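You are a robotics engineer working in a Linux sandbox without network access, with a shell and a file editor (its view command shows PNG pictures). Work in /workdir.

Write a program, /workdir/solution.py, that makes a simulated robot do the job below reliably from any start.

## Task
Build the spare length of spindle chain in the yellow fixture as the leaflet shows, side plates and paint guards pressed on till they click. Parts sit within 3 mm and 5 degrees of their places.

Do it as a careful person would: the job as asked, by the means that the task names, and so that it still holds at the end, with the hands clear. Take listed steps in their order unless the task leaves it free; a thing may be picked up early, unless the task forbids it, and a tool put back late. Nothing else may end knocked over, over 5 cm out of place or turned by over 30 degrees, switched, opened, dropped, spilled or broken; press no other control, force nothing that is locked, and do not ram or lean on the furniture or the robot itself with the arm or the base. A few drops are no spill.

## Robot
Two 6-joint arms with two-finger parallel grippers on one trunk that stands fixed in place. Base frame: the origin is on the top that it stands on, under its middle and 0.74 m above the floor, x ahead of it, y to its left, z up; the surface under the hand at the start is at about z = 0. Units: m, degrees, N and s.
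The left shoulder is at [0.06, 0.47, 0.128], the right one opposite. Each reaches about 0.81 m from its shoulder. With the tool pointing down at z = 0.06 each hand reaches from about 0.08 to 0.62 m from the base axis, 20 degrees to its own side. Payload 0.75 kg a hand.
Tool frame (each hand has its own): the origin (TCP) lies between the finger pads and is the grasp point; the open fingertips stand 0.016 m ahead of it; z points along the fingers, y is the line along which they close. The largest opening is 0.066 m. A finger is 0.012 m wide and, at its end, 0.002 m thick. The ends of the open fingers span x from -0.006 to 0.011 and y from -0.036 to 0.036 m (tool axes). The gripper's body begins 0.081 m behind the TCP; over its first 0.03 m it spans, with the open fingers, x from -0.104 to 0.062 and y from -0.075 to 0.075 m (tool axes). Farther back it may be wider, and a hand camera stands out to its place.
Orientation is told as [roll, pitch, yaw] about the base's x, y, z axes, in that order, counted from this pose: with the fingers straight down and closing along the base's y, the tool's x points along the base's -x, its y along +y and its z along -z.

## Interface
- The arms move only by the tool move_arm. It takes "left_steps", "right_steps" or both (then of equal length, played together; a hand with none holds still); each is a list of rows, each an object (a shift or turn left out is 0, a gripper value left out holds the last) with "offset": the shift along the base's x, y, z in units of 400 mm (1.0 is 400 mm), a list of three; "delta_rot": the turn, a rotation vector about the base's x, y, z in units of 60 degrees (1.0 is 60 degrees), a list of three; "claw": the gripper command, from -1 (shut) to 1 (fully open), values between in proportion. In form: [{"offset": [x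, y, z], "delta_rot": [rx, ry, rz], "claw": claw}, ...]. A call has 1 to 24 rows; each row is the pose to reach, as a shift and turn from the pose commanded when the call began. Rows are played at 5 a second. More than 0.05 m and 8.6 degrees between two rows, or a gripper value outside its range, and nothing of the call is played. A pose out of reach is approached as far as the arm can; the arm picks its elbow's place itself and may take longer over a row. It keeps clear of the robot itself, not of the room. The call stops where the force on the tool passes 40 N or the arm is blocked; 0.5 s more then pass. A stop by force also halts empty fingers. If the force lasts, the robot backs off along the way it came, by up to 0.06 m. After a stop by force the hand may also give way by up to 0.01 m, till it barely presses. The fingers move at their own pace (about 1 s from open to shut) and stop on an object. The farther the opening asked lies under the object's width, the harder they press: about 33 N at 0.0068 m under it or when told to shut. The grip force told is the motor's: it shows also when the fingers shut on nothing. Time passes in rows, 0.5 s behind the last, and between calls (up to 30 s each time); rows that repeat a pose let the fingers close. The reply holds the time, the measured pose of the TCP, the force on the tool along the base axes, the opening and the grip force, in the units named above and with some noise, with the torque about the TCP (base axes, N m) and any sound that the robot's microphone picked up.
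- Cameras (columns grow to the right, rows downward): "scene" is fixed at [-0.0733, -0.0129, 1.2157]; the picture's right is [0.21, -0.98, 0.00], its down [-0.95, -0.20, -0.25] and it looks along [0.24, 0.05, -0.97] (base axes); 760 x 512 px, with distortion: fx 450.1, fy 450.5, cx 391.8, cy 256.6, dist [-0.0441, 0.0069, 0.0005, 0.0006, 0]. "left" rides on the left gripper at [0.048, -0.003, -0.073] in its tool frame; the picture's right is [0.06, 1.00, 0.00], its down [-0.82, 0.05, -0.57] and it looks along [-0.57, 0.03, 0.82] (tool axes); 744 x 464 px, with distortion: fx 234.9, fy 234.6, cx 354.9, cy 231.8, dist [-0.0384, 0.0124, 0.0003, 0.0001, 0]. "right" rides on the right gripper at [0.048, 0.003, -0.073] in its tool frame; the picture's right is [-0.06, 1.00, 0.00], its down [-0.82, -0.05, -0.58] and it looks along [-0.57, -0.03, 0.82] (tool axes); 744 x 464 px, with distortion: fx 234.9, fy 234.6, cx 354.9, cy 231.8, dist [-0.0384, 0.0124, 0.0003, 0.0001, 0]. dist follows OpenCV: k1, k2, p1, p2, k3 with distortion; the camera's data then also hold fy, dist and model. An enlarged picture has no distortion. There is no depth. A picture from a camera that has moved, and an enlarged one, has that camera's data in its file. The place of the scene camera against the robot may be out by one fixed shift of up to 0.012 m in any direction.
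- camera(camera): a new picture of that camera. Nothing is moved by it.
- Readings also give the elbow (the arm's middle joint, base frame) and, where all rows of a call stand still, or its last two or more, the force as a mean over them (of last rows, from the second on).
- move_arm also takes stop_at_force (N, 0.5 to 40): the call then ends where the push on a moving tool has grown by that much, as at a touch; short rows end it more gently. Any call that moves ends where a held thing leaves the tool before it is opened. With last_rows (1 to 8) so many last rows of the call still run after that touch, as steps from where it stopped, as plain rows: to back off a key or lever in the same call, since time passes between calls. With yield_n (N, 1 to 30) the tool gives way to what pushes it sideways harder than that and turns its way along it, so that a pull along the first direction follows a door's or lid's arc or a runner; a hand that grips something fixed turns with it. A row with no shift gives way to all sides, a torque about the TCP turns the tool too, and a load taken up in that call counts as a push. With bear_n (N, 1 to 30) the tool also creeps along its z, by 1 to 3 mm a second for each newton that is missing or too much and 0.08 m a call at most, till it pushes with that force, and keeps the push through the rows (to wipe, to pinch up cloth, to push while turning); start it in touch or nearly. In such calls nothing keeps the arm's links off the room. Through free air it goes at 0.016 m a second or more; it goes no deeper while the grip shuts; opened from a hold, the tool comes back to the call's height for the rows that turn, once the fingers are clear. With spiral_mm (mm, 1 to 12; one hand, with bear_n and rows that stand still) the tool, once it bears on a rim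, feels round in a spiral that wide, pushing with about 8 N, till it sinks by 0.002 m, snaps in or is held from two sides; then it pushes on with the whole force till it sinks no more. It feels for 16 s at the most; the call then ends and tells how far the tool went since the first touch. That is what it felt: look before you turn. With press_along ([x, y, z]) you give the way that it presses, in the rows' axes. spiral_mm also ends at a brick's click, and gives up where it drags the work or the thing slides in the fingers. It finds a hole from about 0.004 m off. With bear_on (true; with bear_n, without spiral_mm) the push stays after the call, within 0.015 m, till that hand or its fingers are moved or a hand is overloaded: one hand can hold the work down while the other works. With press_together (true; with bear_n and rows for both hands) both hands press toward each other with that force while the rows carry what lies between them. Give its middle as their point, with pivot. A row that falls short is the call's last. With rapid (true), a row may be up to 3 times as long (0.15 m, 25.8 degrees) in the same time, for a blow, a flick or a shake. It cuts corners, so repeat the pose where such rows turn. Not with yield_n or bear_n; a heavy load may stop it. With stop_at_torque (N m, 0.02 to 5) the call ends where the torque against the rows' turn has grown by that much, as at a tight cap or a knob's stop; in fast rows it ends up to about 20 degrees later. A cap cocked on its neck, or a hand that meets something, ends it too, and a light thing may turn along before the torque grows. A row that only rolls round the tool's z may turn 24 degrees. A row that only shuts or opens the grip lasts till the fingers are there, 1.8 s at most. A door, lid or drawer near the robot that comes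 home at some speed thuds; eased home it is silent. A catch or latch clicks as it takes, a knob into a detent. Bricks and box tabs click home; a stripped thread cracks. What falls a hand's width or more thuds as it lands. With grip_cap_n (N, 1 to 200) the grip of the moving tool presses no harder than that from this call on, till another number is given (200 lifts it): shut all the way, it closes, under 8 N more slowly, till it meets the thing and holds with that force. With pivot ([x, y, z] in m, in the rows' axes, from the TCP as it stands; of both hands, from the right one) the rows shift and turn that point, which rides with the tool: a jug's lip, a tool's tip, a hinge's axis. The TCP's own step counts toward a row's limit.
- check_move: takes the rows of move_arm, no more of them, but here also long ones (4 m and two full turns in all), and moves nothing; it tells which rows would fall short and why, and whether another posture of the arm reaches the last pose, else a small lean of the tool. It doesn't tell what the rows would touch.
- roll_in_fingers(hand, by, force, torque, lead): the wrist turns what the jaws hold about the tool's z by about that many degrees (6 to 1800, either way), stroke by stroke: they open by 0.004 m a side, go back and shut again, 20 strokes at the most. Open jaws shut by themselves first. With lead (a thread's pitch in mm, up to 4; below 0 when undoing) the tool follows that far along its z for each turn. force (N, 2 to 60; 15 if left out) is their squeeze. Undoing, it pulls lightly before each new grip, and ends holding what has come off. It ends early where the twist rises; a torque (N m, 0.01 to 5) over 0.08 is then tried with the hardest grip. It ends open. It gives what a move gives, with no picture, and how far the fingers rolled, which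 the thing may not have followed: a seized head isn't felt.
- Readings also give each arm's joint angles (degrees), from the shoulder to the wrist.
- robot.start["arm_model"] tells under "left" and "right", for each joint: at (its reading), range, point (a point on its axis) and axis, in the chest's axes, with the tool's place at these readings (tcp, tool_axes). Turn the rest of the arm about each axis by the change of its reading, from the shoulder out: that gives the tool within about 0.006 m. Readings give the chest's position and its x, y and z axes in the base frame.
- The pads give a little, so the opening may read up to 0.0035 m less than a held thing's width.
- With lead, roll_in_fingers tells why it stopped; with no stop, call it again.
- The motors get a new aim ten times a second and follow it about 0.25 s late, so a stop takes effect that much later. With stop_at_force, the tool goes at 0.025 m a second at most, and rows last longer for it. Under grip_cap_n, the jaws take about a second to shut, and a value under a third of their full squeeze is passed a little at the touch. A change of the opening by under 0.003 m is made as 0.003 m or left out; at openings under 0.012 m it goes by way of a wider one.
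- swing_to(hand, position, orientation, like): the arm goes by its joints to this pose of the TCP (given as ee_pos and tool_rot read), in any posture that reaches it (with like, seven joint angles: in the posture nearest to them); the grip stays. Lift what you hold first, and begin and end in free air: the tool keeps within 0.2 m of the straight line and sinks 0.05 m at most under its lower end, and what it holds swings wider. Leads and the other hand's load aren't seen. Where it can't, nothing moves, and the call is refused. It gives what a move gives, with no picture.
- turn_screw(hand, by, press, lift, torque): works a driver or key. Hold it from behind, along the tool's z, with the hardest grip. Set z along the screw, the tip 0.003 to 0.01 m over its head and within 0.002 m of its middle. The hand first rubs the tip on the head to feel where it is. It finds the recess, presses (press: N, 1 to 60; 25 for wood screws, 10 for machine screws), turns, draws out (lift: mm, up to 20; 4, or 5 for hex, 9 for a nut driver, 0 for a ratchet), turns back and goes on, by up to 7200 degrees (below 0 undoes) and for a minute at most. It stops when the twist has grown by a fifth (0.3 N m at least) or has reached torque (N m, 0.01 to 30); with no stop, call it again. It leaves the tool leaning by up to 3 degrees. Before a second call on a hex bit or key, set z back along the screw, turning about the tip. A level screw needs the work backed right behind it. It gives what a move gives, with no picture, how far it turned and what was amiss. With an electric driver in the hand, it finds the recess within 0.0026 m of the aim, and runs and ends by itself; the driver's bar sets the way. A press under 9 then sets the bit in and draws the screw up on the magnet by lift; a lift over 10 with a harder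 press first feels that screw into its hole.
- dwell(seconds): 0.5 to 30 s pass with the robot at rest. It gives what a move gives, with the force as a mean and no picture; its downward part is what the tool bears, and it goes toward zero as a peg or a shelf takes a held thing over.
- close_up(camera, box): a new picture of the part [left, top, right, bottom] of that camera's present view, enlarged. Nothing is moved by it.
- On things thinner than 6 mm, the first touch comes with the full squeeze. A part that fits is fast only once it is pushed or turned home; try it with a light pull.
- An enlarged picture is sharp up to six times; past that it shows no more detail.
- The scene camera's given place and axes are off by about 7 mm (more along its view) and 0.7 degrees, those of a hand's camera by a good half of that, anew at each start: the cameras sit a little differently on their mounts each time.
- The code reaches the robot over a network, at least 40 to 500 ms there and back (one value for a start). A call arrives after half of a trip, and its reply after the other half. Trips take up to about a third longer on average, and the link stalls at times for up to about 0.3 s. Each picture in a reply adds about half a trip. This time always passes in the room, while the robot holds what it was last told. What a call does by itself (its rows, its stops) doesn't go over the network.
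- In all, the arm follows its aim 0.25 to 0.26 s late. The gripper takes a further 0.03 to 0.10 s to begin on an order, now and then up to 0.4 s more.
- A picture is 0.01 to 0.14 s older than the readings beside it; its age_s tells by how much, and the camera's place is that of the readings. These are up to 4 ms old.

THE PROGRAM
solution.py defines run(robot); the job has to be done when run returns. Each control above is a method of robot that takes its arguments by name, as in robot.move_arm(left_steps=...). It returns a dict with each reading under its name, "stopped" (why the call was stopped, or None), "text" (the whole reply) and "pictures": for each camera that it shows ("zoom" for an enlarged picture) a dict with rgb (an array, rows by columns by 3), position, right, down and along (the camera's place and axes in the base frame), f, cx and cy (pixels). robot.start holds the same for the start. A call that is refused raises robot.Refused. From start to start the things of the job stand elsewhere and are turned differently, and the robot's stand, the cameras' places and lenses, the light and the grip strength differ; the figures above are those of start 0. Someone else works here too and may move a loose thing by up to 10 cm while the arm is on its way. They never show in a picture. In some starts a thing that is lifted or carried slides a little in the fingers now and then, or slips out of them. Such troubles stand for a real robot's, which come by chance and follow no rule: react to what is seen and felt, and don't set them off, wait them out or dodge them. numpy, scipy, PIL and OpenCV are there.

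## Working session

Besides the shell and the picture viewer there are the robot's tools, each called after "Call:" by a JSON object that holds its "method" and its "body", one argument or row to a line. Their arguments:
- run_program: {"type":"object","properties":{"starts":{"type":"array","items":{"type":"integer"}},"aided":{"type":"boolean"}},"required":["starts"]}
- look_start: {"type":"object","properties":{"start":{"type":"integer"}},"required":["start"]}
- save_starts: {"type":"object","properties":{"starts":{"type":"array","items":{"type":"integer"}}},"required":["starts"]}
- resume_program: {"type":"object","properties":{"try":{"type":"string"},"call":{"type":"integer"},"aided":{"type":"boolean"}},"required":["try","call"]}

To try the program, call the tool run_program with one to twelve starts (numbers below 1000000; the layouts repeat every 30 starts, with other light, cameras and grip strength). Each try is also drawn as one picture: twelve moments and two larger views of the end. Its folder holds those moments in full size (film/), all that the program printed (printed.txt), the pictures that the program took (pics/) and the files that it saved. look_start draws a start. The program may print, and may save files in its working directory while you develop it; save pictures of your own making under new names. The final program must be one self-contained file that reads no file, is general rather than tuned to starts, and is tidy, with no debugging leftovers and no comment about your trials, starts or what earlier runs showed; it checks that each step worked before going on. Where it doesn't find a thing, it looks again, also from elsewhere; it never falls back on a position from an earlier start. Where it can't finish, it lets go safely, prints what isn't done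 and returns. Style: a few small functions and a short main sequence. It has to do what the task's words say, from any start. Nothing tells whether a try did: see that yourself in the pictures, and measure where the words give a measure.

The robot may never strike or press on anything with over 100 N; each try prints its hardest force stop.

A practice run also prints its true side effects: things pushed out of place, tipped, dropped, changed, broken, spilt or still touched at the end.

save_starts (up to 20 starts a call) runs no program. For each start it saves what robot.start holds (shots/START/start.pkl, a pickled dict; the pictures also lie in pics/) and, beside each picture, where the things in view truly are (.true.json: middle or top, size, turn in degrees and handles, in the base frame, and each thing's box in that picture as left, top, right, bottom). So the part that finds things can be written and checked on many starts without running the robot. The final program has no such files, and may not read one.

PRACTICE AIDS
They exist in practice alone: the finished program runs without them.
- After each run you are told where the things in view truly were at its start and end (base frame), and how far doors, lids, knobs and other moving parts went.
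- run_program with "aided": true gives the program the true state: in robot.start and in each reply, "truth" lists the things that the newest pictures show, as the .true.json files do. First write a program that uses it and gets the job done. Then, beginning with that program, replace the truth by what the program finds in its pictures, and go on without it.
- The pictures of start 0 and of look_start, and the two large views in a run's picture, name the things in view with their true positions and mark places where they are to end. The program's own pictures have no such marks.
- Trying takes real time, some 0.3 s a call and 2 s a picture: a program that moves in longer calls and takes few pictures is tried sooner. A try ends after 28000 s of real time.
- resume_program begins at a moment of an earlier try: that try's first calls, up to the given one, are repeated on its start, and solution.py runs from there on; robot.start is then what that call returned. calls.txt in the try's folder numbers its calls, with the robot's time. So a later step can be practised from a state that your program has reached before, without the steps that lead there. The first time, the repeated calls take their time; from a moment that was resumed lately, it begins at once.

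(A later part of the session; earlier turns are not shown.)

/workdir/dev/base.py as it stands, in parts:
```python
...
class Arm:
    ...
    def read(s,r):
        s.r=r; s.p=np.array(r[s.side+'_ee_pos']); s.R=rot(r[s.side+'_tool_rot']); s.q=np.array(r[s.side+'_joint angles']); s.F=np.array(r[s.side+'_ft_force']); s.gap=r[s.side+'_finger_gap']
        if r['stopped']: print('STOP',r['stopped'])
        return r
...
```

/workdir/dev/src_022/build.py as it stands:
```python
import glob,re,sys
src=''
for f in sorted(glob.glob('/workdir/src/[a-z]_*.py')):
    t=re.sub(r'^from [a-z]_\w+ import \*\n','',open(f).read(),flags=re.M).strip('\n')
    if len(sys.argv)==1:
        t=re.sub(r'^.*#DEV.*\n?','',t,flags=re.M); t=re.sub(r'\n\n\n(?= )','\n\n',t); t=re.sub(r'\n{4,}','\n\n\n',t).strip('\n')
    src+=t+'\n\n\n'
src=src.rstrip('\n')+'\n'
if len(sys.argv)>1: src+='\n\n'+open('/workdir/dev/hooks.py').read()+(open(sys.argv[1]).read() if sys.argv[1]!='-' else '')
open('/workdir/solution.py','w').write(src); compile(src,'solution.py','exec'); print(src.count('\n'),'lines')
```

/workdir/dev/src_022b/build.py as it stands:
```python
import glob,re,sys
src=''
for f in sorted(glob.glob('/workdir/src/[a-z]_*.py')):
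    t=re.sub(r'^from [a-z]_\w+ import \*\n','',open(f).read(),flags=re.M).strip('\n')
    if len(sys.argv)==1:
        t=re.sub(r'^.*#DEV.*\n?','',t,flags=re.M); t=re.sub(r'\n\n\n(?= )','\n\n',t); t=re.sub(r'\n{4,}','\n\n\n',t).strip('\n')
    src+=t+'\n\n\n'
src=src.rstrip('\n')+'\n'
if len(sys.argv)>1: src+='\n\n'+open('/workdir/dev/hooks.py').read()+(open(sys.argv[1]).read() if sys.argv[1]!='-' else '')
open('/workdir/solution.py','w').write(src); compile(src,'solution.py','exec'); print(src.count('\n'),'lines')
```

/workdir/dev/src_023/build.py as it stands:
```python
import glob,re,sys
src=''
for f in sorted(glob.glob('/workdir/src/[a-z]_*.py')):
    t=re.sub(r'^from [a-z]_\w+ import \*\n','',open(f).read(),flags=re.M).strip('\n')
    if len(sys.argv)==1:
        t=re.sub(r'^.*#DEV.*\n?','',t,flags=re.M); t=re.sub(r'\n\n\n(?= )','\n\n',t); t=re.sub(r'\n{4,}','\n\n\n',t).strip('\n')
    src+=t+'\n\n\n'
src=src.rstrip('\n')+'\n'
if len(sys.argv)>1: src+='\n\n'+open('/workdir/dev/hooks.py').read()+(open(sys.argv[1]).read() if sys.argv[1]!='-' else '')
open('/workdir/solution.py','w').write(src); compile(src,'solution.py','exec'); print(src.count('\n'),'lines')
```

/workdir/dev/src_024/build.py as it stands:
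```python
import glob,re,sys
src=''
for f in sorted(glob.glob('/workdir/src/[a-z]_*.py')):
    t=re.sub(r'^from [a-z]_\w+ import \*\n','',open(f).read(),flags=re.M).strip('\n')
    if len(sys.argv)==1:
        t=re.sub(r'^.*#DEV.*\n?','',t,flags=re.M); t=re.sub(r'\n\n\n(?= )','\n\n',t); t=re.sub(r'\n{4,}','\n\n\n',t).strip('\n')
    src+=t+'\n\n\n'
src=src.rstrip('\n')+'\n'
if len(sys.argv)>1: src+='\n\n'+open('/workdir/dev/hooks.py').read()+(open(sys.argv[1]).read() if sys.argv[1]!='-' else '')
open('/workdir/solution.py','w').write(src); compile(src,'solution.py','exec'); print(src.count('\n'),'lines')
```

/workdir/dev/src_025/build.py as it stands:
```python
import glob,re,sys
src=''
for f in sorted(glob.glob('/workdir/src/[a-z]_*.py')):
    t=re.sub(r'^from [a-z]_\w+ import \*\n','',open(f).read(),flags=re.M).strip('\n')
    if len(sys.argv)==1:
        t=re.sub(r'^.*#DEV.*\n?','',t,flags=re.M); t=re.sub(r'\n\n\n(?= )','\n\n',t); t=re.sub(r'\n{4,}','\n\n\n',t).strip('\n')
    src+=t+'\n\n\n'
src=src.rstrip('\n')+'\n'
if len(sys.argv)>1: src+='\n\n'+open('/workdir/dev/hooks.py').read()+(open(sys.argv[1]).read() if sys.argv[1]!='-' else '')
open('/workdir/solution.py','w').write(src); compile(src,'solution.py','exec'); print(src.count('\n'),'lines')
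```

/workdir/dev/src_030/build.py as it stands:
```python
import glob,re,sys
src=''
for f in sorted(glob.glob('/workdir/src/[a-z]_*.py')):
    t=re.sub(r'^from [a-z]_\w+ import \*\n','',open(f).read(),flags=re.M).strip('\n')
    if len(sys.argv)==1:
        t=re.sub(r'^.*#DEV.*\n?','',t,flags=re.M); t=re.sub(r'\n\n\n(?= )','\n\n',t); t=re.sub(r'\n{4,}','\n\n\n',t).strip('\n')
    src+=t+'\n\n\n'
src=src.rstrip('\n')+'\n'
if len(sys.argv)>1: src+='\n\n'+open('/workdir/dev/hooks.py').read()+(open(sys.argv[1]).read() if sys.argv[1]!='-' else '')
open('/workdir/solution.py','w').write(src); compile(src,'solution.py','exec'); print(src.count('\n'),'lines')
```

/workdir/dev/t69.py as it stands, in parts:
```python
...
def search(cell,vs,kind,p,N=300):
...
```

```bash
cd /workdir && cp -r src dev/src_032 && python3 src/build.py && cat dev/mock.py | head -150
```

```text
1747 lines
"""offline mock: python3 dev/mock.py LAYOUT [slip_prob move_prob seed]; layouts from dev/svN.pkl or shots truth"""
import sys,os; sys.path[:0]=['/workdir','/workdir/dev']
from u import *
import solution as M
from solution import *
COL={DARK:(50,54,70),LIGHT:(225,222,215),YELLOW:(190,160,50),GREY:(160,165,180),CHROME:(105,115,112),None:(30,32,34)}
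class Mock:
    class Refused(Exception): pass
    def __init__(s,n,things,border,slip=0,move=0,seed=0):
        s.things=things; s.border=border; s.t=0; s.R=np.random.default_rng(seed); s.slip,s.move=slip,move; s.worst=[]
        st=pickle.load(open(f'/workdir/shots/{n}/start.pkl','rb')); s.st=st; s.T={}; s.aim={}; s.gap={}; s.held={}; s.mount={}; s.sh={}
        for h in ('left','right'):
            s.T[h]=pose(st[h+'_ee_pos'],Rotation.from_euler('xyz',st[h+'_tool_rot'],degrees=True).as_rotvec())@DOWN; s.aim[h]=s.T[h]; s.gap[h]=.066; s.held[h]=None
            s.mount[h]=inv(s.T[h])@camera_pose(st['pictures'][h]); s.sh[h]=np.array([.06,.47 if h=='left' else -.47,.128])
        s.start={**s.reply(),'pictures':{h:s.picture(h) for h in s.T}}
    def reply(s,**k):
        r={'time':s.t,'heard':None,'stopped':None,'text':'','pictures':{},**k}
        for h,T in s.T.items():
            r[h+'_ee_pos']=list(T[:3,3]); r[h+'_tool_rot']=list(Rotation.from_matrix((T@inv(DOWN))[:3,:3]).as_euler('xyz',degrees=True)); r[h+'_finger_gap']=s.gap[h]; r[h+'_ft_force']=[0,0,0]; r[h+'_gripper_force']=0
        return r
    def picture(s,h,box=None):
        p=s.st['pictures'][h]; f,c=p['f'],np.array([p['cx'],p['cy']]); C=s.T[h]@s.mount[h]
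        if box is not None: k=744/(box[2]-box[0]); f,c=f*k,(c-box[:2])*k
        im=np.full((464,744,3),(125,150,143),np.uint8); zb=np.full((464,744),np.inf,np.float32); E=inv(C)
        items=[(x,t.pose,None) for t in s.things for x in t.kind.solids]+[(x,s.T[h],COL[None]) for x in finger_solids(s.gap[h])]+[(s.LINE,pose(s.border*Y),None)]
        for x,T,col in items:
            P=apply(E@T,x.points)
            if P[:,2].max()<.01: continue
            px=P[:,:2]/np.maximum(P[:,2:],.002)*f+c; lo=np.maximum(px.min(0),0).astype(int); hi=np.minimum(px.max(0)+2,(744,464)).astype(int)
            if (hi<=lo).any(): continue
            m=np.zeros((464,744),np.uint8)
            if P[:,2].min()>.002: cv2.fillConvexPoly(m,cv2.convexHull((px*16).clip(-1e6,1e6).astype(np.int32)),1,shift=4)
            else: m[:]=1
            v,u=np.nonzero(m)
            if not len(u): continue
            B=inv(E@T); d=x.met(apply(B,np.c_[(np.c_[u,v]-c)/f,np.ones(len(u))]),B[:3,3]); ok=d<zb[v,u]
            zb[v[ok],u[ok]]=d[ok]; im[v[ok],u[ok]]=col or (COL[x.tone] if x.tone else (200,200,205))
        return dict(rgb=im,position=C[:3,3],right=C[:3,0],down=C[:3,1],along=C[:3,2],f=f,cx=c[0],cy=c[1])
    LINE=block((-50,700),(-5,5),(0,.2),YELLOW)
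    def camera(s,camera): s.t+=.2; return dict(time=s.t,pictures={camera:s.picture(camera)})
    def close_up(s,camera,box): s.t+=.2; return dict(time=s.t,pictures={'zoom':s.picture(camera,np.array(box))})
    def dwell(s,seconds): s.t+=seconds; return s.reply()
    def go(s,h,A):
        s.aim[h]=A; q=joints_for(s.sh[h],A); q=q+SAG*loads(q); old=joints_for(s.sh[h],s.T[h]); F=FRICTION*.9
        s.T[h]=chain(s.sh[h],np.clip(old,q-F,q+F))[-1]
        if s.held[h]:
            t,G=s.held[h]; t.pose=s.T[h]@G; low=s.floor(t)-t.pose[2,3]
            if low>0: s.T[h]=pose(low*Z)@s.T[h]; t.pose=s.T[h]@G
    def seat(s,t):
        F=[x for x in s.things if x.kind is FIXTURE][0].pose; p=apply(inv(F),t.pose[:3,3])
        for step in LEAFLET_STEPS:
            for u in step[1]:
                if step[0] is t.kind and np.hypot(p[0]-u*MM,p[1])<4*MM and t.pose[2,2]>.95: return F@pose((u*MM,0,step[2]*MM))
    def floor(s,t):
        S=s.seat(t); return S[2,3] if S is not None else t.pose[2,3]-apply(t.pose,t.kind.points)[:,2].min()
    def lay(s,t,near):
        ob=Obstacles(ROOM[1:]+[(ROOM[0][0],ROOM[0][1][1:])]+[(x.pose,x.kind.boxes) for x in s.things if x is not t]); r=.02
        while True:
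            r+=.001; rest=t.kind.rests[s.R.integers(len(t.kind.rests)) if near[2]>.03 else 0]; T=pose((*(near[:2]+s.R.uniform(-r,r,2)),0),s.R.uniform(-3,3)*Z)@rest; b=balls_of(t.kind,T)
            if (ob.distance(b[:,:3])-b[:,3]).min()>.004 and T[1,3]>s.border: t.pose=T; return
    def swing_to(s,hand,position,orientation): s.t+=1; s.go(hand,pose(position,Rotation.from_euler('xyz',orientation,degrees=True).as_rotvec())@DOWN); return s.reply()
    def move_arm(s,left_steps=None,right_steps=None,**o):
        h,rows=('left',left_steps) if left_steps else ('right',right_steps); assert 1<=len(rows)<=24; base=last=s.aim[h]; s.t+=.7+.2*len(rows); snd={}
        for row in rows:
            A=pose(turn=np.array(row.get('delta_rot',[0,0,0]))*60*DEG)@base; A[:3,3]=base[:3,3]+np.array(row.get('offset',[0,0,0]))*.4
            d=twist(inv(last)@A); last=A
            if norm(d[:3])>.05 or norm(d[3:])>8.6*DEG: raise s.Refused('row too long')
            if 'bear_n' in o: A=pose(-.01*Z)@A
            s.go(h,A)
            if s.held[h] and norm(d[:3])>.02 and s.R.random()<s.slip:
                t=s.held[h][0]; s.held[h]=None; s.lay(t,t.pose[:3,3]); s.gap[h]=0; print('MOCK drop',t.kind.name); return s.reply(stopped='the held thing left the tool')
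            if 'claw' in row:
                g=.033*(row['claw']+1); assert 0<=g<=.066
                if s.held[h] and g>s.gap[h]:
                    t=s.held[h][0]; s.held[h]=None; S=s.seat(t)
                    if S is not None: t.pose=nearest_turn(t.kind,S,t.pose)
                    else: t.pose=pose((s.floor(t)-t.pose[2,3])*Z)@t.pose
                if not s.held[h]:
                    for t in s.things if g<s.gap[h] else []:
                        b=balls_of(t.kind,inv(s.T[h])@t.pose) if len(t.kind.holds) else np.zeros((0,4))
                        b=b[(abs(b[:,0]-.002)<.004+b[:,3]*.5)&(abs(b[:,2]-.008)<.008+b[:,3]*.5)&(abs(b[:,1])<s.gap[h]/2)]
                        if len(b) and (b[:,1]+b[:,3]).max()-(b[:,1]-b[:,3]).min()>g:
                            w=(b[:,1]+b[:,3]).max()-(b[:,1]-b[:,3]).min(); g=min(t.kind.holds+t.kind.spare,key=lambda x:norm(twist(inv(t.pose@t.kind.turns@x.tool)@s.T[h])*[30,30,30,1,1,1],axis=1).min()).width-.001; s.held[h]=(t,inv(s.T[h])@t.pose); break
                    s.gap[h]=g
        if not s.held[h] and len(rows)>8 and s.t>80 and s.R.random()<s.move:
            c=[t for t in s.things if t.kind in NEEDED and s.seat(t) is None]
            if c: t=min(c,key=lambda t:norm(t.pose[:3,3]-s.T[h][:3,3])); s.lay(t,t.pose[:3,3]*(1,1,0)+np.r_[s.R.uniform(-.06,.06,2),0]); print('MOCK moved',t.kind.name)
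        if not s.held[h] and s.gap[h]<.002:
            tip=apply(s.T[h],.016*Z)
            for t in s.things:
                if t.kind in (SIDE_PLATE,GUARD) and s.seat(t) is not None:
                    top=apply(t.pose,t.kind.points[:,2].max()*Z); d=tip-top
                    if d[2]<0 and norm(d[:2])<.008-d[2]*.8 and d[2]>-.06:
                        s.T[h]=s.touch if hasattr(t,'touched') else pose(-d[2]*Z)@s.T[h]; s.touch=s.T[h]; t.touched=1
                        if d[2]<-.015 and not hasattr(t,'snap'): t.snap=1; snd=dict(heard='snap')
        return s.reply(**snd)
def layout(n):
    cell,_=undump(f'/workdir/dev/sv{n}.pkl'); return [Thing(t.kind,t.pose) for t in cell.things],cell.border
if __name__=='__main__':
    n=int(sys.argv[1]); d=f'/tmp/mock_start{n}'; os.system(f'rm -rf {d}; mkdir {d}'); os.chdir(d)
    m=Mock(n%30,*layout(n%30),*[float(a) for a in sys.argv[2:4]],seed=n); t=time.time(); M.run(m)
    print('mock',n,'seated',sum(m.seat(t) is not None for t in m.things),'snapped',sum(hasattr(t,'snap') for t in m.things),'sim %.0fs real %.0fs'%(m.t,time.time()-t))
```

```bash
cd /workdir && sed -n 1,560p solution.py
```

```text
"""Builds the spare length of spindle chain in the yellow fixture.

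Parts are found by laying models of them on the hand cameras' pictures. The same pictures
show how far each arm's readings are out. Every part is looked at before it is taken,
measured in the fingers before it is set in, and checked when it sits."""
from collections import namedtuple
from copy import copy
from functools import cached_property
from itertools import islice, product

import cv2
import numpy as np
from scipy.ndimage import gaussian_filter1d
from scipy.spatial import ConvexHull
from scipy.spatial.transform import Rotation
from scipy.special import expit

MM, DEG = 0.001, np.pi / 180
X, Y, Z = np.eye(3)
inv, norm = np.linalg.inv, np.linalg.norm


class Trouble(Exception):
    """A step did not work out."""


# ---------------------------------------------------------------- poses and shapes

def pose(place=(0, 0, 0), turn=(0, 0, 0)):
    """4x4 poses from places and rotation vectors, one or many."""
    R = Rotation.from_rotvec(np.reshape(turn, (-1, 3))).as_matrix().reshape(np.shape(turn) + (3,))
    T = np.zeros(np.broadcast_shapes(R.shape[:-2], np.shape(place)[:-1]) + (4, 4))
    T[..., :3, :3], T[..., :3, 3], T[..., 3, 3] = R, place, 1
    return T


def twist(T):
    """Places and rotation vectors of poses, six numbers each."""
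    turn = Rotation.from_matrix(T[..., :3, :3].reshape(-1, 3, 3)).as_rotvec()
    return np.concatenate([T[..., :3, 3], turn.reshape(T.shape[:-2] + (3,))], -1)


def apply(T, points):
    return np.asarray(points) @ T[:3, :3].T + T[:3, 3]


def raised(T, height):
    return pose(np.multiply.outer(height, Z)) @ T


def levelled(T):
    """The pose on the table that is nearest to T."""
    return pose(T[:3, 3] * (1, 1, 0), np.arctan2(T[1, 0], T[0, 0]) * Z)


def unit(v):
    return v / (norm(v, axis=-1, keepdims=True) + 1e-12)


def spins(count, whole=360):
    return pose(turn=np.outer(np.arange(count) * whole / count * DEG, Z))


# How a surface differs from its surroundings in log red, green and blue.
DARK, LIGHT, YELLOW, GREY, CHROME = (-.3, -1.8, 1.2), (1.5, -.8, .2), (.6, .4, -1), (0.1, -0.1, 0.1), (0, 0, 0)


class Solid:
    """A convex piece of a thing, given by points in mm; without a tone it only hides what is behind it."""

    def __init__(self, points, tone=None):
        self.points = np.asarray(points, float) * MM
        hull = ConvexHull(self.points)
        self.tone, self.faces = tone, hull.equations
        self.planes = np.unique(hull.equations.round(7), axis=0)
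        face, corner = np.nonzero(hull.neighbors > np.arange(len(hull.simplices))[:, None])
        self.sides = np.c_[face, hull.neighbors[face, corner]]
        self.ends = self.points[np.c_[hull.simplices[face, (corner + 1) % 3], hull.simplices[face, (corner + 2) % 3]]]
        self.middle = self.points.mean(0)
        self.radius = norm(self.points - self.middle, axis=1).max()

    def at(self, T):
        return Solid(apply(T, self.points) / MM, self.tone)

    def edges(self, eye):
        """End points of the edges that form the outline as seen from the eye."""
        return self.ends[(self.faces @ np.r_[eye, 1] > 0)[self.sides].sum(1) == 1]

    def met(self, points, eye, margin=0.0):
        """Where the rays from the eye enter the solid, as shares of the way to the points; infinite if they pass it."""
        share = np.full(len(points), np.inf)
        near = unit(points - eye) @ (self.middle - eye) > np.sqrt(max(0, norm(self.middle - eye) ** 2 - (self.radius + margin) ** 2))
        if near.any():
            rise = (points[near] - eye) @ self.planes[:, :3].T
            t = (margin - self.planes @ np.r_[eye, 1]) / np.where(rise == 0, 1e-12, rise)
            enter, leave = np.where(rise < 0, t, 0).max(1), np.where(rise >= 0, t, np.inf).min(1)
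            share[near] = np.where(enter <= leave, enter, np.inf)
        return share


def rings(profile, at=(0, 0)):
    """Points of a turned piece, from (radius, height) pairs."""
    return [(at[0] + r * np.cos(a), at[1] + r * np.sin(a), z) for r, z in profile for a in np.arange(24) * 15 * DEG]


def lathe(profile, tone, at=(0, 0)):
    return Solid(rings(profile, at), tone)


def disc(radius, height, tone, at=(0, 0)):
    return lathe([(radius, height + 0.04), (radius, height + 0.08)], tone, at)


def block(xs, ys, zs, tone, round_by=0.0):
    corners = np.array([(x, y, z) for x in xs for y in ys for z in zs], float)
    out = np.sign(corners - corners.mean(0))
    ways = unit(np.array([(i, j, k) for i in (0, 1) for j in (0, 1) for k in (0, 1)][1:], float))
    return Solid(np.concatenate([corners + round_by * out * (way - 1) for way in ways]), tone)


def link_plate(low, high, tone):
    def half(s):
        return rings([(8, low), (8, high)], (s * 17.5, 0)) + [(s * 5, y, z) for y in (-5.5, 5.5) for z in (low, high)]
    return [Solid(half(-1), tone), Solid(half(1), tone), block((-5, 5), (-5.5, 5.5), (low, high), tone)]


# ---------------------------------------------------------------- the arm's build

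UPPER, FORE, HAND, CRANK = 0.3059, 0.3, 0.2, 11.31 * DEG
OFFSETS = [(0, 0, 0), (0, 0, 0), (0.06, 0, 0.3), (0.2, 0, 0), (0.1, 0, 0), (0, 0, 0)]
AXES = np.array([Z, Y, Y, X, Y, X])
FLANGE = pose(HAND * X, 90 * DEG * Y)
TIPS = 16 * MM * Z
DOWN = pose(turn=180 * DEG * Y)
MASSES = [(1, (0.02, 0, 0.2), 0.8), (2, (0.1, 0, 0), 0.32), (3, (0.05, 0, 0), 0.41), (4, (0.045, 0, 0.01), 0.12), (5, (0.11, 0, 0.015), 0.6)]
# How far each joint sags per newton metre, and how far friction holds it back, unloaded and per newton metre.
SAG = np.array([0, 0.175, 0.16, 0.55, 0.17, 0]) * DEG
FRICTION, GEARING = np.array([(0.26, 0.3, 0.44, 0.11, 0.15, 0.32), (0, 0.06, 0, 0, 0, 0)]) * DEG
# The torque with which each joint pulls toward its aim, per radian.
STIFFNESS = np.array([43, 265, 227, 10.4, 37.1, 10.4])


def chain(shoulder, q):
    """Poses of the six links and of the tool, for one set of joint angles or many."""
    links = [pose(shoulder)]
    for j in range(6):
        links.append(links[-1] @ pose(OFFSETS[j], q[..., j, None] * AXES[j]))
    return links[1:] + [links[-1] @ FLANGE]


def joints_for(shoulder, T):
    """Joint angles for tool poses, with the elbow up and the wrist bent down; an all but straight arm where out of reach."""
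    x, y, h = np.moveaxis(T[..., :3, 3] - HAND * T[..., :3, 2] - shoulder, -1, 0)
    waist, far = np.arctan2(y, x), np.sqrt(x * x + y * y + h * h).clip(0.05, UPPER + FORE - 1 * MM)
    lift = np.arctan2(np.hypot(x, y), h) - np.arccos((UPPER ** 2 + far ** 2 - FORE ** 2) / (2 * UPPER * far)) - CRANK
    bend = np.pi / 2 + CRANK - np.arccos((UPPER ** 2 + FORE ** 2 - far ** 2) / (2 * UPPER * FORE))
    W = pose(turn=-(lift + bend)[..., None] * Y) @ pose(turn=-waist[..., None] * Z) @ T @ inv(FLANGE)
    return np.stack([waist, lift, bend, np.arctan2(W[..., 1, 0], -W[..., 2, 0]), np.arccos(W[..., 0, 0].clip(-1, 1)),
                     np.arctan2(W[..., 0, 1], W[..., 0, 2])], -1)


def loads(q):
    """The torque of the arm's own weight on each joint."""
    links, torque = chain(np.zeros(3), q), np.zeros(q.shape)
    for k, middle, mass in MASSES:
        for j in range(1, k + 1):
            lever = (links[k] @ [*middle, 1] - links[j][..., 3])[..., :3]
            torque[..., j] += (np.cross(lever, -9.81 * mass * Z) * (links[j][..., :3, :3] @ AXES[j])).sum(-1)
    return torque


def bend(q, push):
    """How far past q the joints must aim for the fingertips to push down with this force."""
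    links = chain(np.zeros(3), q)
    tips = links[-1] @ [*TIPS, 1]
    torque = [(np.cross((tips - link[..., 3])[..., :3], -Z) * (link[..., :3, :3] @ axis)).sum(-1) for link, axis in zip(links, AXES)]
    return np.stack(torque, -1) * np.reshape(push, (-1, 1)) / STIFFNESS


# ---------------------------------------------------------------- the things of the job


def finger_solids(gap):
    """The fingers as the hand's camera sees them, in the tool's frame."""
    tip = [(x, y, 16) for x in (-3, 7) for y in (0, 1.6)]
    waist = [(-13.7, 2.9, -15), (12.8, 2.9, -15), (-13.7, 12, -15), (12.8, 16, -15)]
    root = [(-25, 4, -70), (-25, 24, -70), (18, 4, -70), (28, 5, -48), (28, 23, -48), (20, 24, -70)]
    return [Solid([(x, s * (gap / 2 / MM + y), z) for x, y, z in points], tone)
            for points, tone in ((tip + waist, DARK), (waist + root, None)) for s in (-1, 1)]


class Hold:
    """A way to hold a part.

    The fingers close on the contact point, which lies depth behind their tips, along the part's y turned
    by closing. tilt turns the tool about that line; a positive one brings the camera down. For a flat
    part the tips sink farther, till they touch what it lies on."""

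    def __init__(self, contact, closing, width, depth, tilt, cost, sink=0):
        self.contact, self.width, self.cost, self.sink = np.multiply(contact, MM), width * MM, cost, sink * MM
        self.opening = self.width + 9 * MM
        self.tool = pose(self.contact, np.multiply(closing, DEG)) @ pose(turn=-tilt * DEG * Y) @ DOWN @ pose((-2 * MM, 0, (depth - 16) * MM))


def grips(contact, closing, width, depth, tilts, cost=0.0, sink=0):
    """Holds with these tilts, of which the first is liked best."""
    return [Hold(contact, closing, width, depth, tilt, cost + ((tilt - tilts[0]) / 30) ** 2, sink) for tilt in tilts]


def presses(contact, closings, tilts):
    """Poses in which the lowest edge of the shut fingertips meets the contact point."""
    return np.array([Hold(contact, closing * Z, 0, 0, tilt, 0).tool @ pose(-4 * MM * np.sign(tilt) * X) for closing in closings for tilt in tilts])


class Kind:
    """A sort of thing.

    boxes stand for it in collision checks: middle, half sizes and rounding in mm. rests are the poses in
    which it can be on the table, the handiest first, and turns the moves that leave it looking the same. holds serve to set
    it in, spare holds only to move it, and presses are poses of the shut fingers that click it home.
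    rise is how far above a hold the fingers are clear of it."""

    def __init__(self, name, tone, solids, boxes, rests=(np.eye(4),), turns=spins(2), holds=(), spare=(), presses=None):
        self.name, self.tone, self.solids, self.boxes = name, tone, solids, np.array(boxes) * MM
        self.rests, self.turns, self.holds, self.spare, self.presses = rests, turns, list(holds), list(spare), presses
        self.shades = {DARK: (1, 0, 0), YELLOW: (0, 0, 1)}.get(tone, (0, 1, name in ('tray', 'leaflet')))
        self.points = np.concatenate([solid.points for solid in solids])
        self.middle = (self.points.min(0) + self.points.max(0)) / 2
        self.rise = 0.08 if self.points[:, 2].max() > 0.1 else 0.045


def lying(height, lean=0.0):
    """The rest of a part on its side, its foot's middle at the height and its top lower by the lean."""
    return pose(height * MM * Z, (90 + lean) * DEG * X)


def pin(u, top):
    return lathe([(3.5, 3.1), (3.5, top - 2.5), (2.25, top)], CHROME, (u, 0))


ENDS = (-17.5, 17.5)
PLATE_BOX = (0, 0, 1.5, 24, 6.5, 0, 1.5)
TILTS = (0, 10, -10, 20, -20, 30, -30, 40, -40, 50, -50, 60, -60)
SPINDLE_TILTS, STEEP_TILTS = (20, 10, 0, 30), np.array([50, 60, 40, 70, 80, 90])

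PIN_LINK = Kind(
    'pin link', DARK, link_plate(0, 3, DARK) + [pin(u, 46) for u in ENDS],
    [PLATE_BOX] + [(u, 0, 23, 0, 0, 19.5, 3.5) for u in ENDS], (np.eye(4), lying(8, 6)),
    holds=grips((0, 0, 16), 90 * Z, 42, 5, TILTS),
    spare=[hold for a in (0, 45, -45) for hold in grips((17.5, 0, 30), a * Z, 7, 6, TILTS, 1)]
    + [hold for tilts in ((57, 62, 52), (-48, -44)) for hold in grips((0, 0, 30), 90 * Z, 42, 0, tilts, 1, 4)]
    + [hold for u, width in ((0, 42), (17.5, 7)) for side in (96, -96)
       for hold in grips((u, 0, 22), 90 * Z, width, 2, np.add(TILTS[:7], side), 1 + u / 20, 4)])
ROLLER_LINK = Kind(
    'roller link', DARK, link_plate(0, 3, DARK) + link_plate(15, 18, DARK) + [block((-14, 14), (-5, 5), (3, 15), DARK)]
    + [lathe([(7.9, 3), (7.9, 15)], DARK, (u, 0)) for u in ENDS] + [disc(4.7, 18, CHROME, (u, 0)) for u in ENDS],
    [(0, 0, 9, 22, 4.5, 5.5, 3.5)], (np.eye(4), lying(8)), np.r_[spins(2), spins(2) @ pose(18 * MM * Z, np.pi * X)],
    holds=grips((0, 0, 16.5), 0 * Z, 11, 8, TILTS[:5]) + grips((0, 0, 12), 90 * Z, 51, 6, TILTS, 0.3),
    spare=[hold for a in (0, 22, -22) for hold in grips((17.5, 0, 12), a * Z, 16, 6, TILTS, 1)]
    + [hold for tilts in ((50, 54, 46), (90, 80, 70)) for hold in grips((0, 0, 11), 90 * Z, 51, 3, tilts, 1, 2)]
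    + [hold for u in (0, 17.5) for hold in grips((u, 0, 9), 90 * X, 18, 2, TILTS[:7], 1 + u / 20, 2)])
SIDE_PLATE = Kind(
    'side plate', YELLOW, link_plate(0, 3, YELLOW) + [disc(3.8, 3, GREY, (u, 0)) for u in ENDS], [PLATE_BOX], (np.eye(4), lying(8, -20)),
    holds=grips((0, 0, 1.5), 0 * Z, 11, 7, TILTS[:9]) + grips((0, 0, 1.5), 90 * Z, 51, 4, TILTS[:9], 1.5)
    + grips((0, 0, 1.5), 0 * Z, 11, -1, TILTS[:5], 2, 5) + grips((0, 0, 1.5), 90 * Z, 51, -1, TILTS[:5], 2.5, 5),
    spare=grips((0, 0, 1.5), 0 * Z, 11, -1, TILTS[5:9], 3, 5) + [Hold((17.5, 0, 1.5), a * Z, 16, -1, 0, 3, 5) for a in (0, 22, -22)]
    + [hold for z in (1.5, 4.5) for side in (70, -70) for hold in grips((0, 0, z), 90 * Z, 51, 1, np.add(TILTS[:5], side), 1 + z / 5, 2)],
    presses=presses((0, 0, 3), range(0, 180, 15), TILTS[:5]))
ON_END = [pose(26 * MM * Z, 103 * DEG * Y)]
BLACK_SPINDLE = Kind(
    'black spindle', DARK, [lathe(profile, DARK) for profile in ([(7, 0), (7, 22)], [(5.5, 22), (5.5, 117)], [(4, 117), (4, 131.3), (3, 133)])],
    [(0, 0, 11, 0, 0, 5, 7), (0, 0, 66, 0, 0, 62, 5.5)], (np.eye(4), lying(7, 0.9)), spins(24),
    holds=grips((0, 0, 92), 0 * Z, 11, 8, SPINDLE_TILTS) + grips((0, 0, 107), 0 * Z, 11, 8, SPINDLE_TILTS, 0.7)
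    + grips((0, 0, 72), 0 * Z, 11, 8, (40,), 2),
    spare=[hold for side in (1, -1) for hold in grips((0, 0, 72), 0 * Z, 11, 3, side * STEEP_TILTS, 1, 3)])
SILVER_SPINDLE = Kind(
    'silver spindle', CHROME,
    [lathe([(r, a), (r, b)], CHROME) for r, a, b in ((7, 0, 22), (5.5, 22, 33), (9.5, 33, 53), (5.5, 53, 125), (3.5, 125, 157))],
    [(0, 0, 11, 0, 0, 5, 7), (0, 0, 43, 0, 0, 3, 9.7), (0, 0, 78, 0, 0, 75, 5.5)], (np.eye(4), lying(12.3, 3.1)), spins(24),
    holds=grips((0, 0, 100), 0 * Z, 11, 8, SPINDLE_TILTS) + grips((0, 0, 115), 0 * Z, 11, 8, SPINDLE_TILTS, 0.7)
    + grips((0, 0, 72), 0 * Z, 11, 8, (40,), 2),
    spare=[hold for side in (1, -1) for hold in grips((0, 0, 72), 0 * Z, 11, 3, side * STEEP_TILTS, 1, 3)])
GUARD = Kind(
    'paint guard', LIGHT, [lathe([(9.3, 0), (10, 0.7), (10, 22), (7, 25)], LIGHT), lathe([(7, 25), (6, 41), (5, 42)], LIGHT)],
    [(0, 0, 11, 0, 0, 3, 10.3), (0, 0, 32, 0, 0, 4, 7)], (lying(10), np.eye(4)), spins(24),
    holds=grips((0, 0, 14), 0 * Z, 20, 7, (50, 45, 55, 40, 60, 30, 70)) + grips((0, 0, 14), 0 * Z, 20, 7, (-45, -40, -50, -35), 1),
    spare=[hold for z, width, cost in ((13, 20, 0), (4, 20, 0.6), (33, 13, 0.9)) for side in (90, -90)
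           for hold in grips((0, 0, z), 0 * Z, width, 5, np.add(TILTS, side), cost)]
< truncated lines 289-296 >
LEAFLET_STEPS = [Step(PIN_LINK, (0, -70, 70), 12, 6, 0.45, 1.6, 2.2), Step(ROLLER_LINK, (-35, 35, -105, 105), 15, 43, 0.7, 4, 7),
                 Step(SIDE_PLATE, (0, -70, 70), 33, 25, 0.7, 5, 5), Step(SILVER_SPINDLE, (-52.5, 52.5), 36, 22, 0.8, 5, 5),
                 Step(BLACK_SPINDLE, BLACK_PLACES, 36, 22, 0.8, 5, 5), Step(GUARD, BLACK_PLACES, 154, 15, 1.0, 6, 7)]
NEEDED = {step.kind: len(step.places) for step in LEAFLET_STEPS}

FIXTURE = Kind(
    'fixture', YELLOW, [block((-149.3, 149.3), (-29.9, 29.9), (0, 12), YELLOW, 2)]
    + [block((-132.5, 132.5), (s * 8.4, s * 12.9), (10, 18), YELLOW, 1.2) for s in (-1, 1)]
    + [block((s * a, s * b), (-8.25, 8.25), (14.95, 15), GREY) for s in (-1, 1) for a, b in ((25.8, 44.2), (95.8, 132.5))]
    + [disc(4.55, 14, GREY, (u, v)) for u in (-139.4, 139.4) for v in (-20.9, 20.9)] + [pin(u, 36.2) for u in (-122.5, 122.5)],
    [(0, 0, 6, 148, 28.5, 4.5, 1.5), (0, 0, 15, 131, 12, 1.5, 1.5)] + [(u, 0, 25, 0, 0, 8, 3.5) for u in (-122.5, 122.5)])
RACK_PEGS, TRAY_ROWS = np.arange(-125, 126, 50), (-46, 0, 46)
RACK = Kind('rack', LIGHT, [block((-149, 149), (-24.6, 24.6), (0, 10), LIGHT, 1.5)],
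            [(0, 0, 5, 148, 24, 4, 1)] + [(u, 0, 20, 0, 0, 10, 3.5) for u in RACK_PEGS])
TRAY = Kind('tray', LIGHT, [block((-34, 34), (-62, 62), (0, 10), LIGHT, 1.5)]
            + [lathe([(6, 10), (6, 20)], None, (u, v)) for u in ENDS for v in TRAY_ROWS],
            [(0, 0, 5, 33, 61, 4, 1)] + [(u, v, 15, 0, 0, 4, 6) for u in ENDS for v in TRAY_ROWS])
LEAFLET = Kind('leaflet', LIGHT, [Solid([(x + d, y, z) for x, z in ((0, 3), (149, 260)) for y in (-210, 210) for d in (0, 2)], LIGHT)],
               [(50 + 0.577 * z, 0, z / 2 + 8, 50, 212, z / 2 + 8, 1) for z in range(0, 250, 20)], turns=spins(1))
STANDS = (RACK, TRAY, LEAFLET)


# ---------------------------------------------------------------- seeing

CELL = 2 * MM
TABLE = np.stack(np.meshgrid(np.arange(-0.06, 0.72, CELL), np.arange(-0.38, 0.6, CELL), [0.0], indexing='ij'), -1)[:, :, 0]


class View:
    """A picture from a hand's camera."""

    def __init__(self, picture, hand, close=False):
        self.hand, self.fingers, self.close = hand, finger_solids(hand.gap), close
        self.joints = joints_for(hand.shoulder, camera_pose(picture) @ inv(hand.told_mount))
        self.f = np.array([picture['f'], picture.get('fy', picture['f'])])
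        self.centre = np.array([picture['cx'], picture['cy']])
        self.dist = np.asarray(picture.get('dist', np.zeros(5)), float)
        self.size = np.array(picture['rgb'].shape[1::-1])
        self.colour = cv2.GaussianBlur(picture['rgb'].astype(np.uint16) * 16, (0, 0), 0.7) + 192

    def camera(self):
        return self.hand.camera(self.joints)

    def tone(self, solid):
        """A solid's tone; close to the hand, which shades them, light things may look like anything."""
        return CHROME if solid.tone is None or self.close and solid.tone is LIGHT else solid.tone

    def project(self, points):
        """Pixels of points given in the camera's frame."""
        xy = points[..., :2] / np.maximum(points[..., 2:], 1e-3)
        r2 = np.minimum((xy ** 2).sum(-1, keepdims=True), 4)
        k1, k2, p1, p2, _ = self.dist
        skew = 2 * xy * (xy @ [p2, p1])[..., None] + r2 * [p2, p1]
        return (xy * (1 + k1 * r2 + k2 * r2 ** 2) + skew) * self.f + self.centre

    def shows(self, points):
        """Which points of the camera's frame lie in the picture and clear of the fingers."""
        pixels, mount = self.project(points), self.hand.mount()
        seen = ((pixels >= 2) & (pixels < self.size - 3)).all(-1) & (points[:, 2] > 0.02)
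        for solid in self.fingers:
            seen[seen] = solid.met(apply(mount, points[seen]), mount[:3, 3], 0.7 * MM) > 1
        return seen

    @cached_property
    def likeness(self):
        """Maps of how dark, white and yellow the picture is against the table's colour, in percent."""
        spots = apply(inv(self.camera()), TABLE[::5, ::5].reshape(-1, 3))
        d = np.log(self.colour / np.median(sample(self.colour, self.project(spots[self.shows(spots)])[None])[0], axis=0))
        yellow = expit((d @ np.float32(YELLOW) - 0.5) / 0.1)
        dark = expit(np.maximum((d[..., 2] - d[..., 1] - 0.1) / 0.015, (-d.mean(2) - 0.8) / 0.1)) * (1 - yellow)
        white = expit((d[..., 0] - d[..., 1] - 0.05) / 0.012) * (1 - dark - yellow)
        return np.uint8(100 * np.dstack([dark, white, yellow]).clip(0, 1) + 0.5)

    def silhouette(self, things, tones, margin):
        """A mask of where those solids of the things show that have one of the tones, grown by a margin of pixels."""
        mask, eye = np.zeros(self.size[::-1], np.uint8), inv(self.camera())
        for points in (apply(eye @ thing.pose, solid.points) for thing in things for solid in thing.kind.solids if solid.tone in tones):
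            if points[:, 2].min() > 0.02:
                cv2.fillConvexPoly(mask, cv2.convexHull(self.project(points).astype(np.int32)), 1)
        return cv2.dilate(mask, None, iterations=margin)

    def changes(self, old):
        """A map of how much the picture differs from an older one that was taken from nearly the same place, from 0 to 1."""
        camera = self.camera()
        rays = np.array([(x, y, 1) for x in (-0.6, 0, 0.6) for y in (-0.5, 0, 0.5)]) @ camera[:3, :3].T
        spots = camera[:3, 3] + rays * (0.01 - camera[2, 3]) / rays[:, 2:]
        warp = cv2.findHomography(*(view.project(apply(inv(view.camera()), spots)) for view in (old, self)))[0]
        now, then = np.log(self.colour), np.log(cv2.warpPerspective(old.colour, warp, tuple(self.size), borderMode=cv2.BORDER_REPLICATE))
        then += np.median(now - then, axis=(0, 1))
        d = now - now.clip(cv2.erode(then, None), cv2.dilate(then, None))
        light = d.mean(2)
        return np.max([norm(d - light[..., None], axis=2) / 0.055, light / 0.18, -light / 0.6], axis=0).clip(0, 1) ** 2


def sample(image, pixels):
    return cv2.remap(image, pixels.astype(np.float32), None, cv2.INTER_LINEAR, borderMode=cv2.BORDER_REPLICATE).astype(np.float32)


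def camera_pose(picture):
    axes = np.c_[picture['right'], picture['down'], picture['along']]
    return pose(picture['position'], Rotation.from_matrix(axes).as_rotvec())


def outline(view, solids, T, cover=(), spacing=6):
    """Visible edge points of solids at T in the camera's frame: points, pixels, normals and tones.

    Edges between like colours are left out. cover lists what else may hide the solids, as pairs of
    solids and their pose in the camera's frame."""
    eye, found = inv(T)[:3, 3], []
    for solid in solids:
        if solid.tone is not None:
            ends = solid.edges(eye)
            lengths = norm(np.diff(view.project(apply(T, ends)), axis=1)[:, 0], axis=1).clip(1e-6, 1500)
            total = np.r_[0, np.cumsum(lengths)]
            s = np.arange(spacing / 2, total[-1], spacing)
            k = np.searchsorted(total, s) - 1
            way = ends[k, 1] - ends[k, 0]
            points = ends[k, 0] + way * ((s - total[k]) / lengths[k])[:, None]
            out = np.cross(way, points - eye)
            out *= np.sign(((points - solid.middle) * out).sum(1))[:, None]
            found.append(np.c_[points, unit(way), unit(out), np.tile(view.tone(solid), (len(k), 1))])
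    E = np.concatenate(found)
    E = E[view.shows(apply(T, E[:, :3]))]
    beside, nearest, behind = apply(T, E[:, :3] + 0.1 * MM * E[:, 6:9]), np.full(len(E), np.inf), np.zeros((len(E), 3))
    for others, place in [(solids, T), *cover]:
        points, origin = apply(inv(place), beside), inv(place)[:3, 3]
        for solid in others:
            share = solid.met(points, origin)
            behind[share < nearest], nearest = view.tone(solid), np.minimum(share, nearest)
    seen = (nearest > 0.997) & ((E[:, 9:] != behind).any(1) | (nearest > 1.02) & ~behind.any(1))
    E, behind = E[seen], behind[seen]
    pixels, ahead, beyond = (view.project(apply(T, E[:, :3] + d * 1e-4)) for d in (0, E[:, 3:6], E[:, 6:9]))
    normals = unit(ahead - pixels) @ [[0, 1], [-1, 0]]
    normals *= np.sign((normals * (beyond - pixels)).sum(1))[:, None]
    return E[:, :3], pixels, normals, (E[:, 9:] - behind) * E[:, 9:].any(1)[:, None]


def edge_strength(view, pixels, normals, tones, reach):
    """How much each place along the normals looks like the expected edge, from 0 to 1."""
    s = np.arange(-reach, reach + 1)
    line = pixels[:, None] + s[:, None] * normals[:, None]
    across = (normals @ [[0, 1], [-1, 0]])[:, None]
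    colour = sum(sample(view.colour, line + k * across) for k in (-2, 0, 2))
    step = -2.5 * gaussian_filter1d(colour, 1.0, axis=1, order=1) / gaussian_filter1d(colour, 12.0, axis=1, truncate=2)
    contrast = np.where(tones.any(1)[:, None], (step * tones[:, None]).sum(2), 0.6 * norm(step, axis=2))
    contrast = np.maximum(contrast - 0.01, 0)
    around = np.maximum(cv2.dilate(contrast, np.ones((1, 7), np.uint8)), 1e-6)
    return s, (contrast / around) ** 4 * around / (around + 0.08)


def fit(views, solids, T, spread, reach, cover=(), frame=np.eye(4)):
    """Moves solids from the pose T till their edges lie on those in the pictures.

    spread is the expected error of T along and about the axes of frame, a pose on the solids.
    reach holds the distances within which edges are sought, pass by pass. Returns the pose,
    the share of edge points that were met and the weight of the evidence (6 x 6)."""
    def moved(x):
        return T @ frame @ pose(x[..., :3], x[..., 3:]) @ inv(frame)

    x, prior, eyes = np.zeros(6), np.diag(1 / np.square(spread)), [inv(view.camera()) for view in views]
    for distance in reach:
        lines = []
        for view, eye in zip(views, eyes):
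            points, pixels, normals, tones = outline(view, solids, eye @ moved(x), [(s, eye @ at) for s, at in cover])
            if len(points) > 5:
                nudged = view.project(np.array([apply(eye @ M, points) for M in moved(x + 1e-6 * np.eye(6))]))
                scale = view.f[0] / np.median(apply(eye @ moved(x), points)[:, 2])
                lines.append((((nudged - pixels) * normals).sum(2).T * 1e6,
                              *edge_strength(view, pixels, normals, tones, max(4, int(distance * scale)))))
        if not lines:
            return T, 0.0, 0 * prior
        dx = np.zeros(6)
        for shrink in np.repeat(0.6 * 0.7 ** np.arange(5), 3):
            A, b, met = prior.copy(), -prior @ x, []
            for J, s, strength in lines:
                width = max(1.0, shrink * s[-1])
                w = strength * np.exp(-0.5 * ((s - (J @ dx)[:, None]) / width) ** 2)
                mass = w.sum(1)
                trust = mass / (mass + 0.3) / (6 * width ** 2)
                A += J.T @ (J * trust[:, None])
                b += J.T @ (trust * (w @ s) / (mass + 1e-9))
                met.append(w.max(1))
            dx = np.linalg.solve(A, b)
        x = x + dx
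    return moved(x), np.concatenate(met).mean(), A - prior


def best_fit(views, solids, guesses, spread, reach, cover=(), frame=np.eye(4)):
    """The best of the fits from several guesses; the first one wins a near tie."""
    fits = [fit(views, solids, T, spread, reach, cover, frame) for T in guesses]
    return fits[np.argmax([score + 0.04 * (k == 0) for k, (_, score, _) in enumerate(fits)])]


def nearby(T, distance):
    """A pose, and the same shifted to six sides."""
    return [T] + [pose(distance * turn[:3, 0]) @ T for turn in spins(6)]


def fit_askew(views, kind, T, cover):
    """The pose of a part near T that may lean any way, and the share of its edge points that were met."""
    for angle in (14 * DEG, 9 * DEG):
        guesses = [T @ pose(kind.middle, angle * way) @ pose(-kind.middle) for way in (0 * X, X, -X, Y, -Y)]
        T, score, _ = best_fit(views, kind.solids, guesses, [6 * MM] * 3 + [0.1] * 3, np.array([9, 5, 2, 1]) * MM, cover, pose(kind.middle))
    return T, score


def top_view(views, height):
    """The likeness maps of all views laid on a level plane; where none sees it, they are undecided."""
    layers = []
    for view in views:
        camera = view.camera()
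        points = apply(inv(camera), TABLE + height * Z)
        seen = norm(points, axis=2) < 1.9 * camera[2, 3]
        seen[seen] = view.shows(points[seen])
        layers.append(np.uint8(np.where(seen[..., None], sample(view.likeness, view.project(points)), 255)))
    layers = np.sort(layers, axis=0)
    count = (layers < 255).sum(0, keepdims=True)
    middle = sum(np.take_along_axis(layers, k, 0)[0] for k in (np.maximum(count - 1, 0) // 2, count // 2))
    return np.float32(np.where(count[0], middle / 200, 0.3))


def template(kind, T):
    """The footprint of a thing at T as two filters: its inside, and a ring around it."""
    half = int(norm(apply(T, kind.points)[:, :2], axis=1).max() / CELL) + 6
    inside = np.zeros((2 * half + 1,) * 2, np.uint8)
    for solid in kind.solids:
        if solid.tone is kind.tone:
            corners = np.round((apply(T, solid.points)[:, 1::-1] / CELL + half) * 16).astype(np.int32)
            cv2.fillConvexPoly(inside, cv2.convexHull(corners), 1, shift=4)
    away = cv2.distanceTransform(1 - inside, cv2.DIST_L2, 3)
    ring = (away > 1) & (away < 5)
    if kind is LEAFLET:
        ahead = (np.moveaxis(np.indices(inside.shape), 0, -1) - half) @ T[:2, 0] * CELL
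        inside, ring = inside * (ahead < 0.02), ring & (ahead < 0.02)
    return [(mask / mask.sum()).astype(np.float32) for mask in (inside, ring)]


def matches(top, kind, rest, allowed, count):
    """The poses whose footprints match the top view best, within the allowed cells."""
    like = top @ np.float32(kind.shades)
    rest = pose(-(apply(rest, kind.middle) * (1, 1, 0) * (kind is not LEAFLET))) @ rest
    size = norm(kind.points, axis=1).max()
    turns = spins(int(np.clip(size / 1.2 / MM, 24, 120))) @ rest
    around = 1 - (like + top.sum(2)) / 2
    best, turn, found = np.zeros(like.shape), np.zeros(like.shape, int), []
    for k, (inside, ring) in enumerate(template(kind, T) for T in turns):
        score = (cv2.filter2D(like, -1, inside) + cv2.filter2D(around, -1, ring) - 1) * allowed
        turn[score > best], best = k, np.maximum(best, score)
    while len(found) < count and best.max() > 0.25:
        at = np.unravel_index(best.argmax(), best.shape)
        found.append(pose(TABLE[at]) @ turns[turn[at]])
        best[norm(TABLE - TABLE[at], axis=2) < 0.028] = 0
    return found


def agreement(views, kind, T, cover=()):
    """How well the pictures show the thing's colour inside its outline and not outside, up to 1."""
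    steps = []
    for view in views:
        eye = inv(view.camera())
        _, pixels, normals, tones = outline(view, kind.solids, eye @ T, [(s, eye @ at) for s, at in cover], 3)
        own = tones @ kind.tone > 0.5
        if own.any():
            inner, outer = sample(view.likeness, pixels[own] + np.array([-2, 2])[:, None, None] * normals[own]) @ kind.shades
```

```bash
cd /workdir && cat > /tmp/static.py <<'EOF'
import ast,re,builtins,collections
src=open('/workdir/solution.py').read(); t=ast.parse(src)
defs=set()
for n in ast.walk(t):
    if isinstance(n,(ast.FunctionDef,ast.ClassDef)): defs.add(n.name)
top=set()
for n in t.body:
    if isinstance(n,ast.Assign):
        for x in ast.walk(n):
            if isinstance(x,ast.Name) and isinstance(x.ctx,ast.Store): top.add(x.id)
    if isinstance(n,(ast.Import,ast.ImportFrom)):
        for a in n.names: top.add(a.asname or a.name)
words=collections.Counter(re.findall(r'[A-Za-z_]\w*',src))
print('unused',[d for d in defs|top if words[d]<2 and not d.startswith('__')])
stored={x.id for x in ast.walk(t) if isinstance(x,ast.Name) and isinstance(x.ctx,ast.Store)}|{a.arg for a in ast.walk(t) if isinstance(a,ast.arg)}|{h.name for h in ast.walk(t) if isinstance(h,ast.ExceptHandler)}
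print('undefined',{x.id for x in ast.walk(t) if isinstance(x,ast.Name) and isinstance(x.ctx,ast.Load)}-stored-defs-top-set(dir(builtins)))
# per-function undefined locals
import symtable
def walk(tab):
    for s in tab.get_symbols():
        if s.is_global() and s.is_referenced() and s.get_name() not in defs|top|set(dir(builtins)): print('global?',tab.get_name(),s.get_name())
    for c in tab.get_children(): walk(c)
walk(symtable.symtable(src,'s','exec'))
print([l for l in src.split('\n') if re.search(r'DEV|truth|pickle|open\(|print\(|log\(\'|dump',l)])
EOF
python3 /tmp/static.py; (timeout 570 python3 dev/mock.py 12 0.004 0 > /tmp/mock_a.txt 2>&1 &) ; timeout 570 python3 dev/mock.py 42 0 0.05 > /tmp/mock_b.txt 2>&1; sleep 1; tail -n 15 /tmp/mock_a.txt /tmp/mock_b.txt
```

```text
unused ['run']
undefined set()
["            print('Trying again:', trouble)", "    print('Not done: ' + ', '.join(undone) if undone else 'The chain is built.')"]
==> /tmp/mock_a.txt <==
Traceback (most recent call last):
  File "/workdir/dev/mock.py", line 101, in <module>
    m=Mock(n%30,*layout(n%30),*[float(a) for a in sys.argv[2:4]],seed=n); t=time.time(); M.run(m)
                 ~~~~~~^^^^^^
  File "/workdir/dev/mock.py", line 98, in layout
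    cell,_=undump(f'/workdir/dev/sv{n}.pkl'); return [Thing(t.kind,t.pose) for t in cell.things],cell.border
           ^^^^^^
NameError: name 'undump' is not defined

==> /tmp/mock_b.txt <==
Traceback (most recent call last):
  File "/workdir/dev/mock.py", line 101, in <module>
    m=Mock(n%30,*layout(n%30),*[float(a) for a in sys.argv[2:4]],seed=n); t=time.time(); M.run(m)
                 ~~~~~~^^^^^^
  File "/workdir/dev/mock.py", line 98, in layout
    cell,_=undump(f'/workdir/dev/sv{n}.pkl'); return [Thing(t.kind,t.pose) for t in cell.things],cell.border
           ^^^^^^
NameError: name 'undump' is not defined
```

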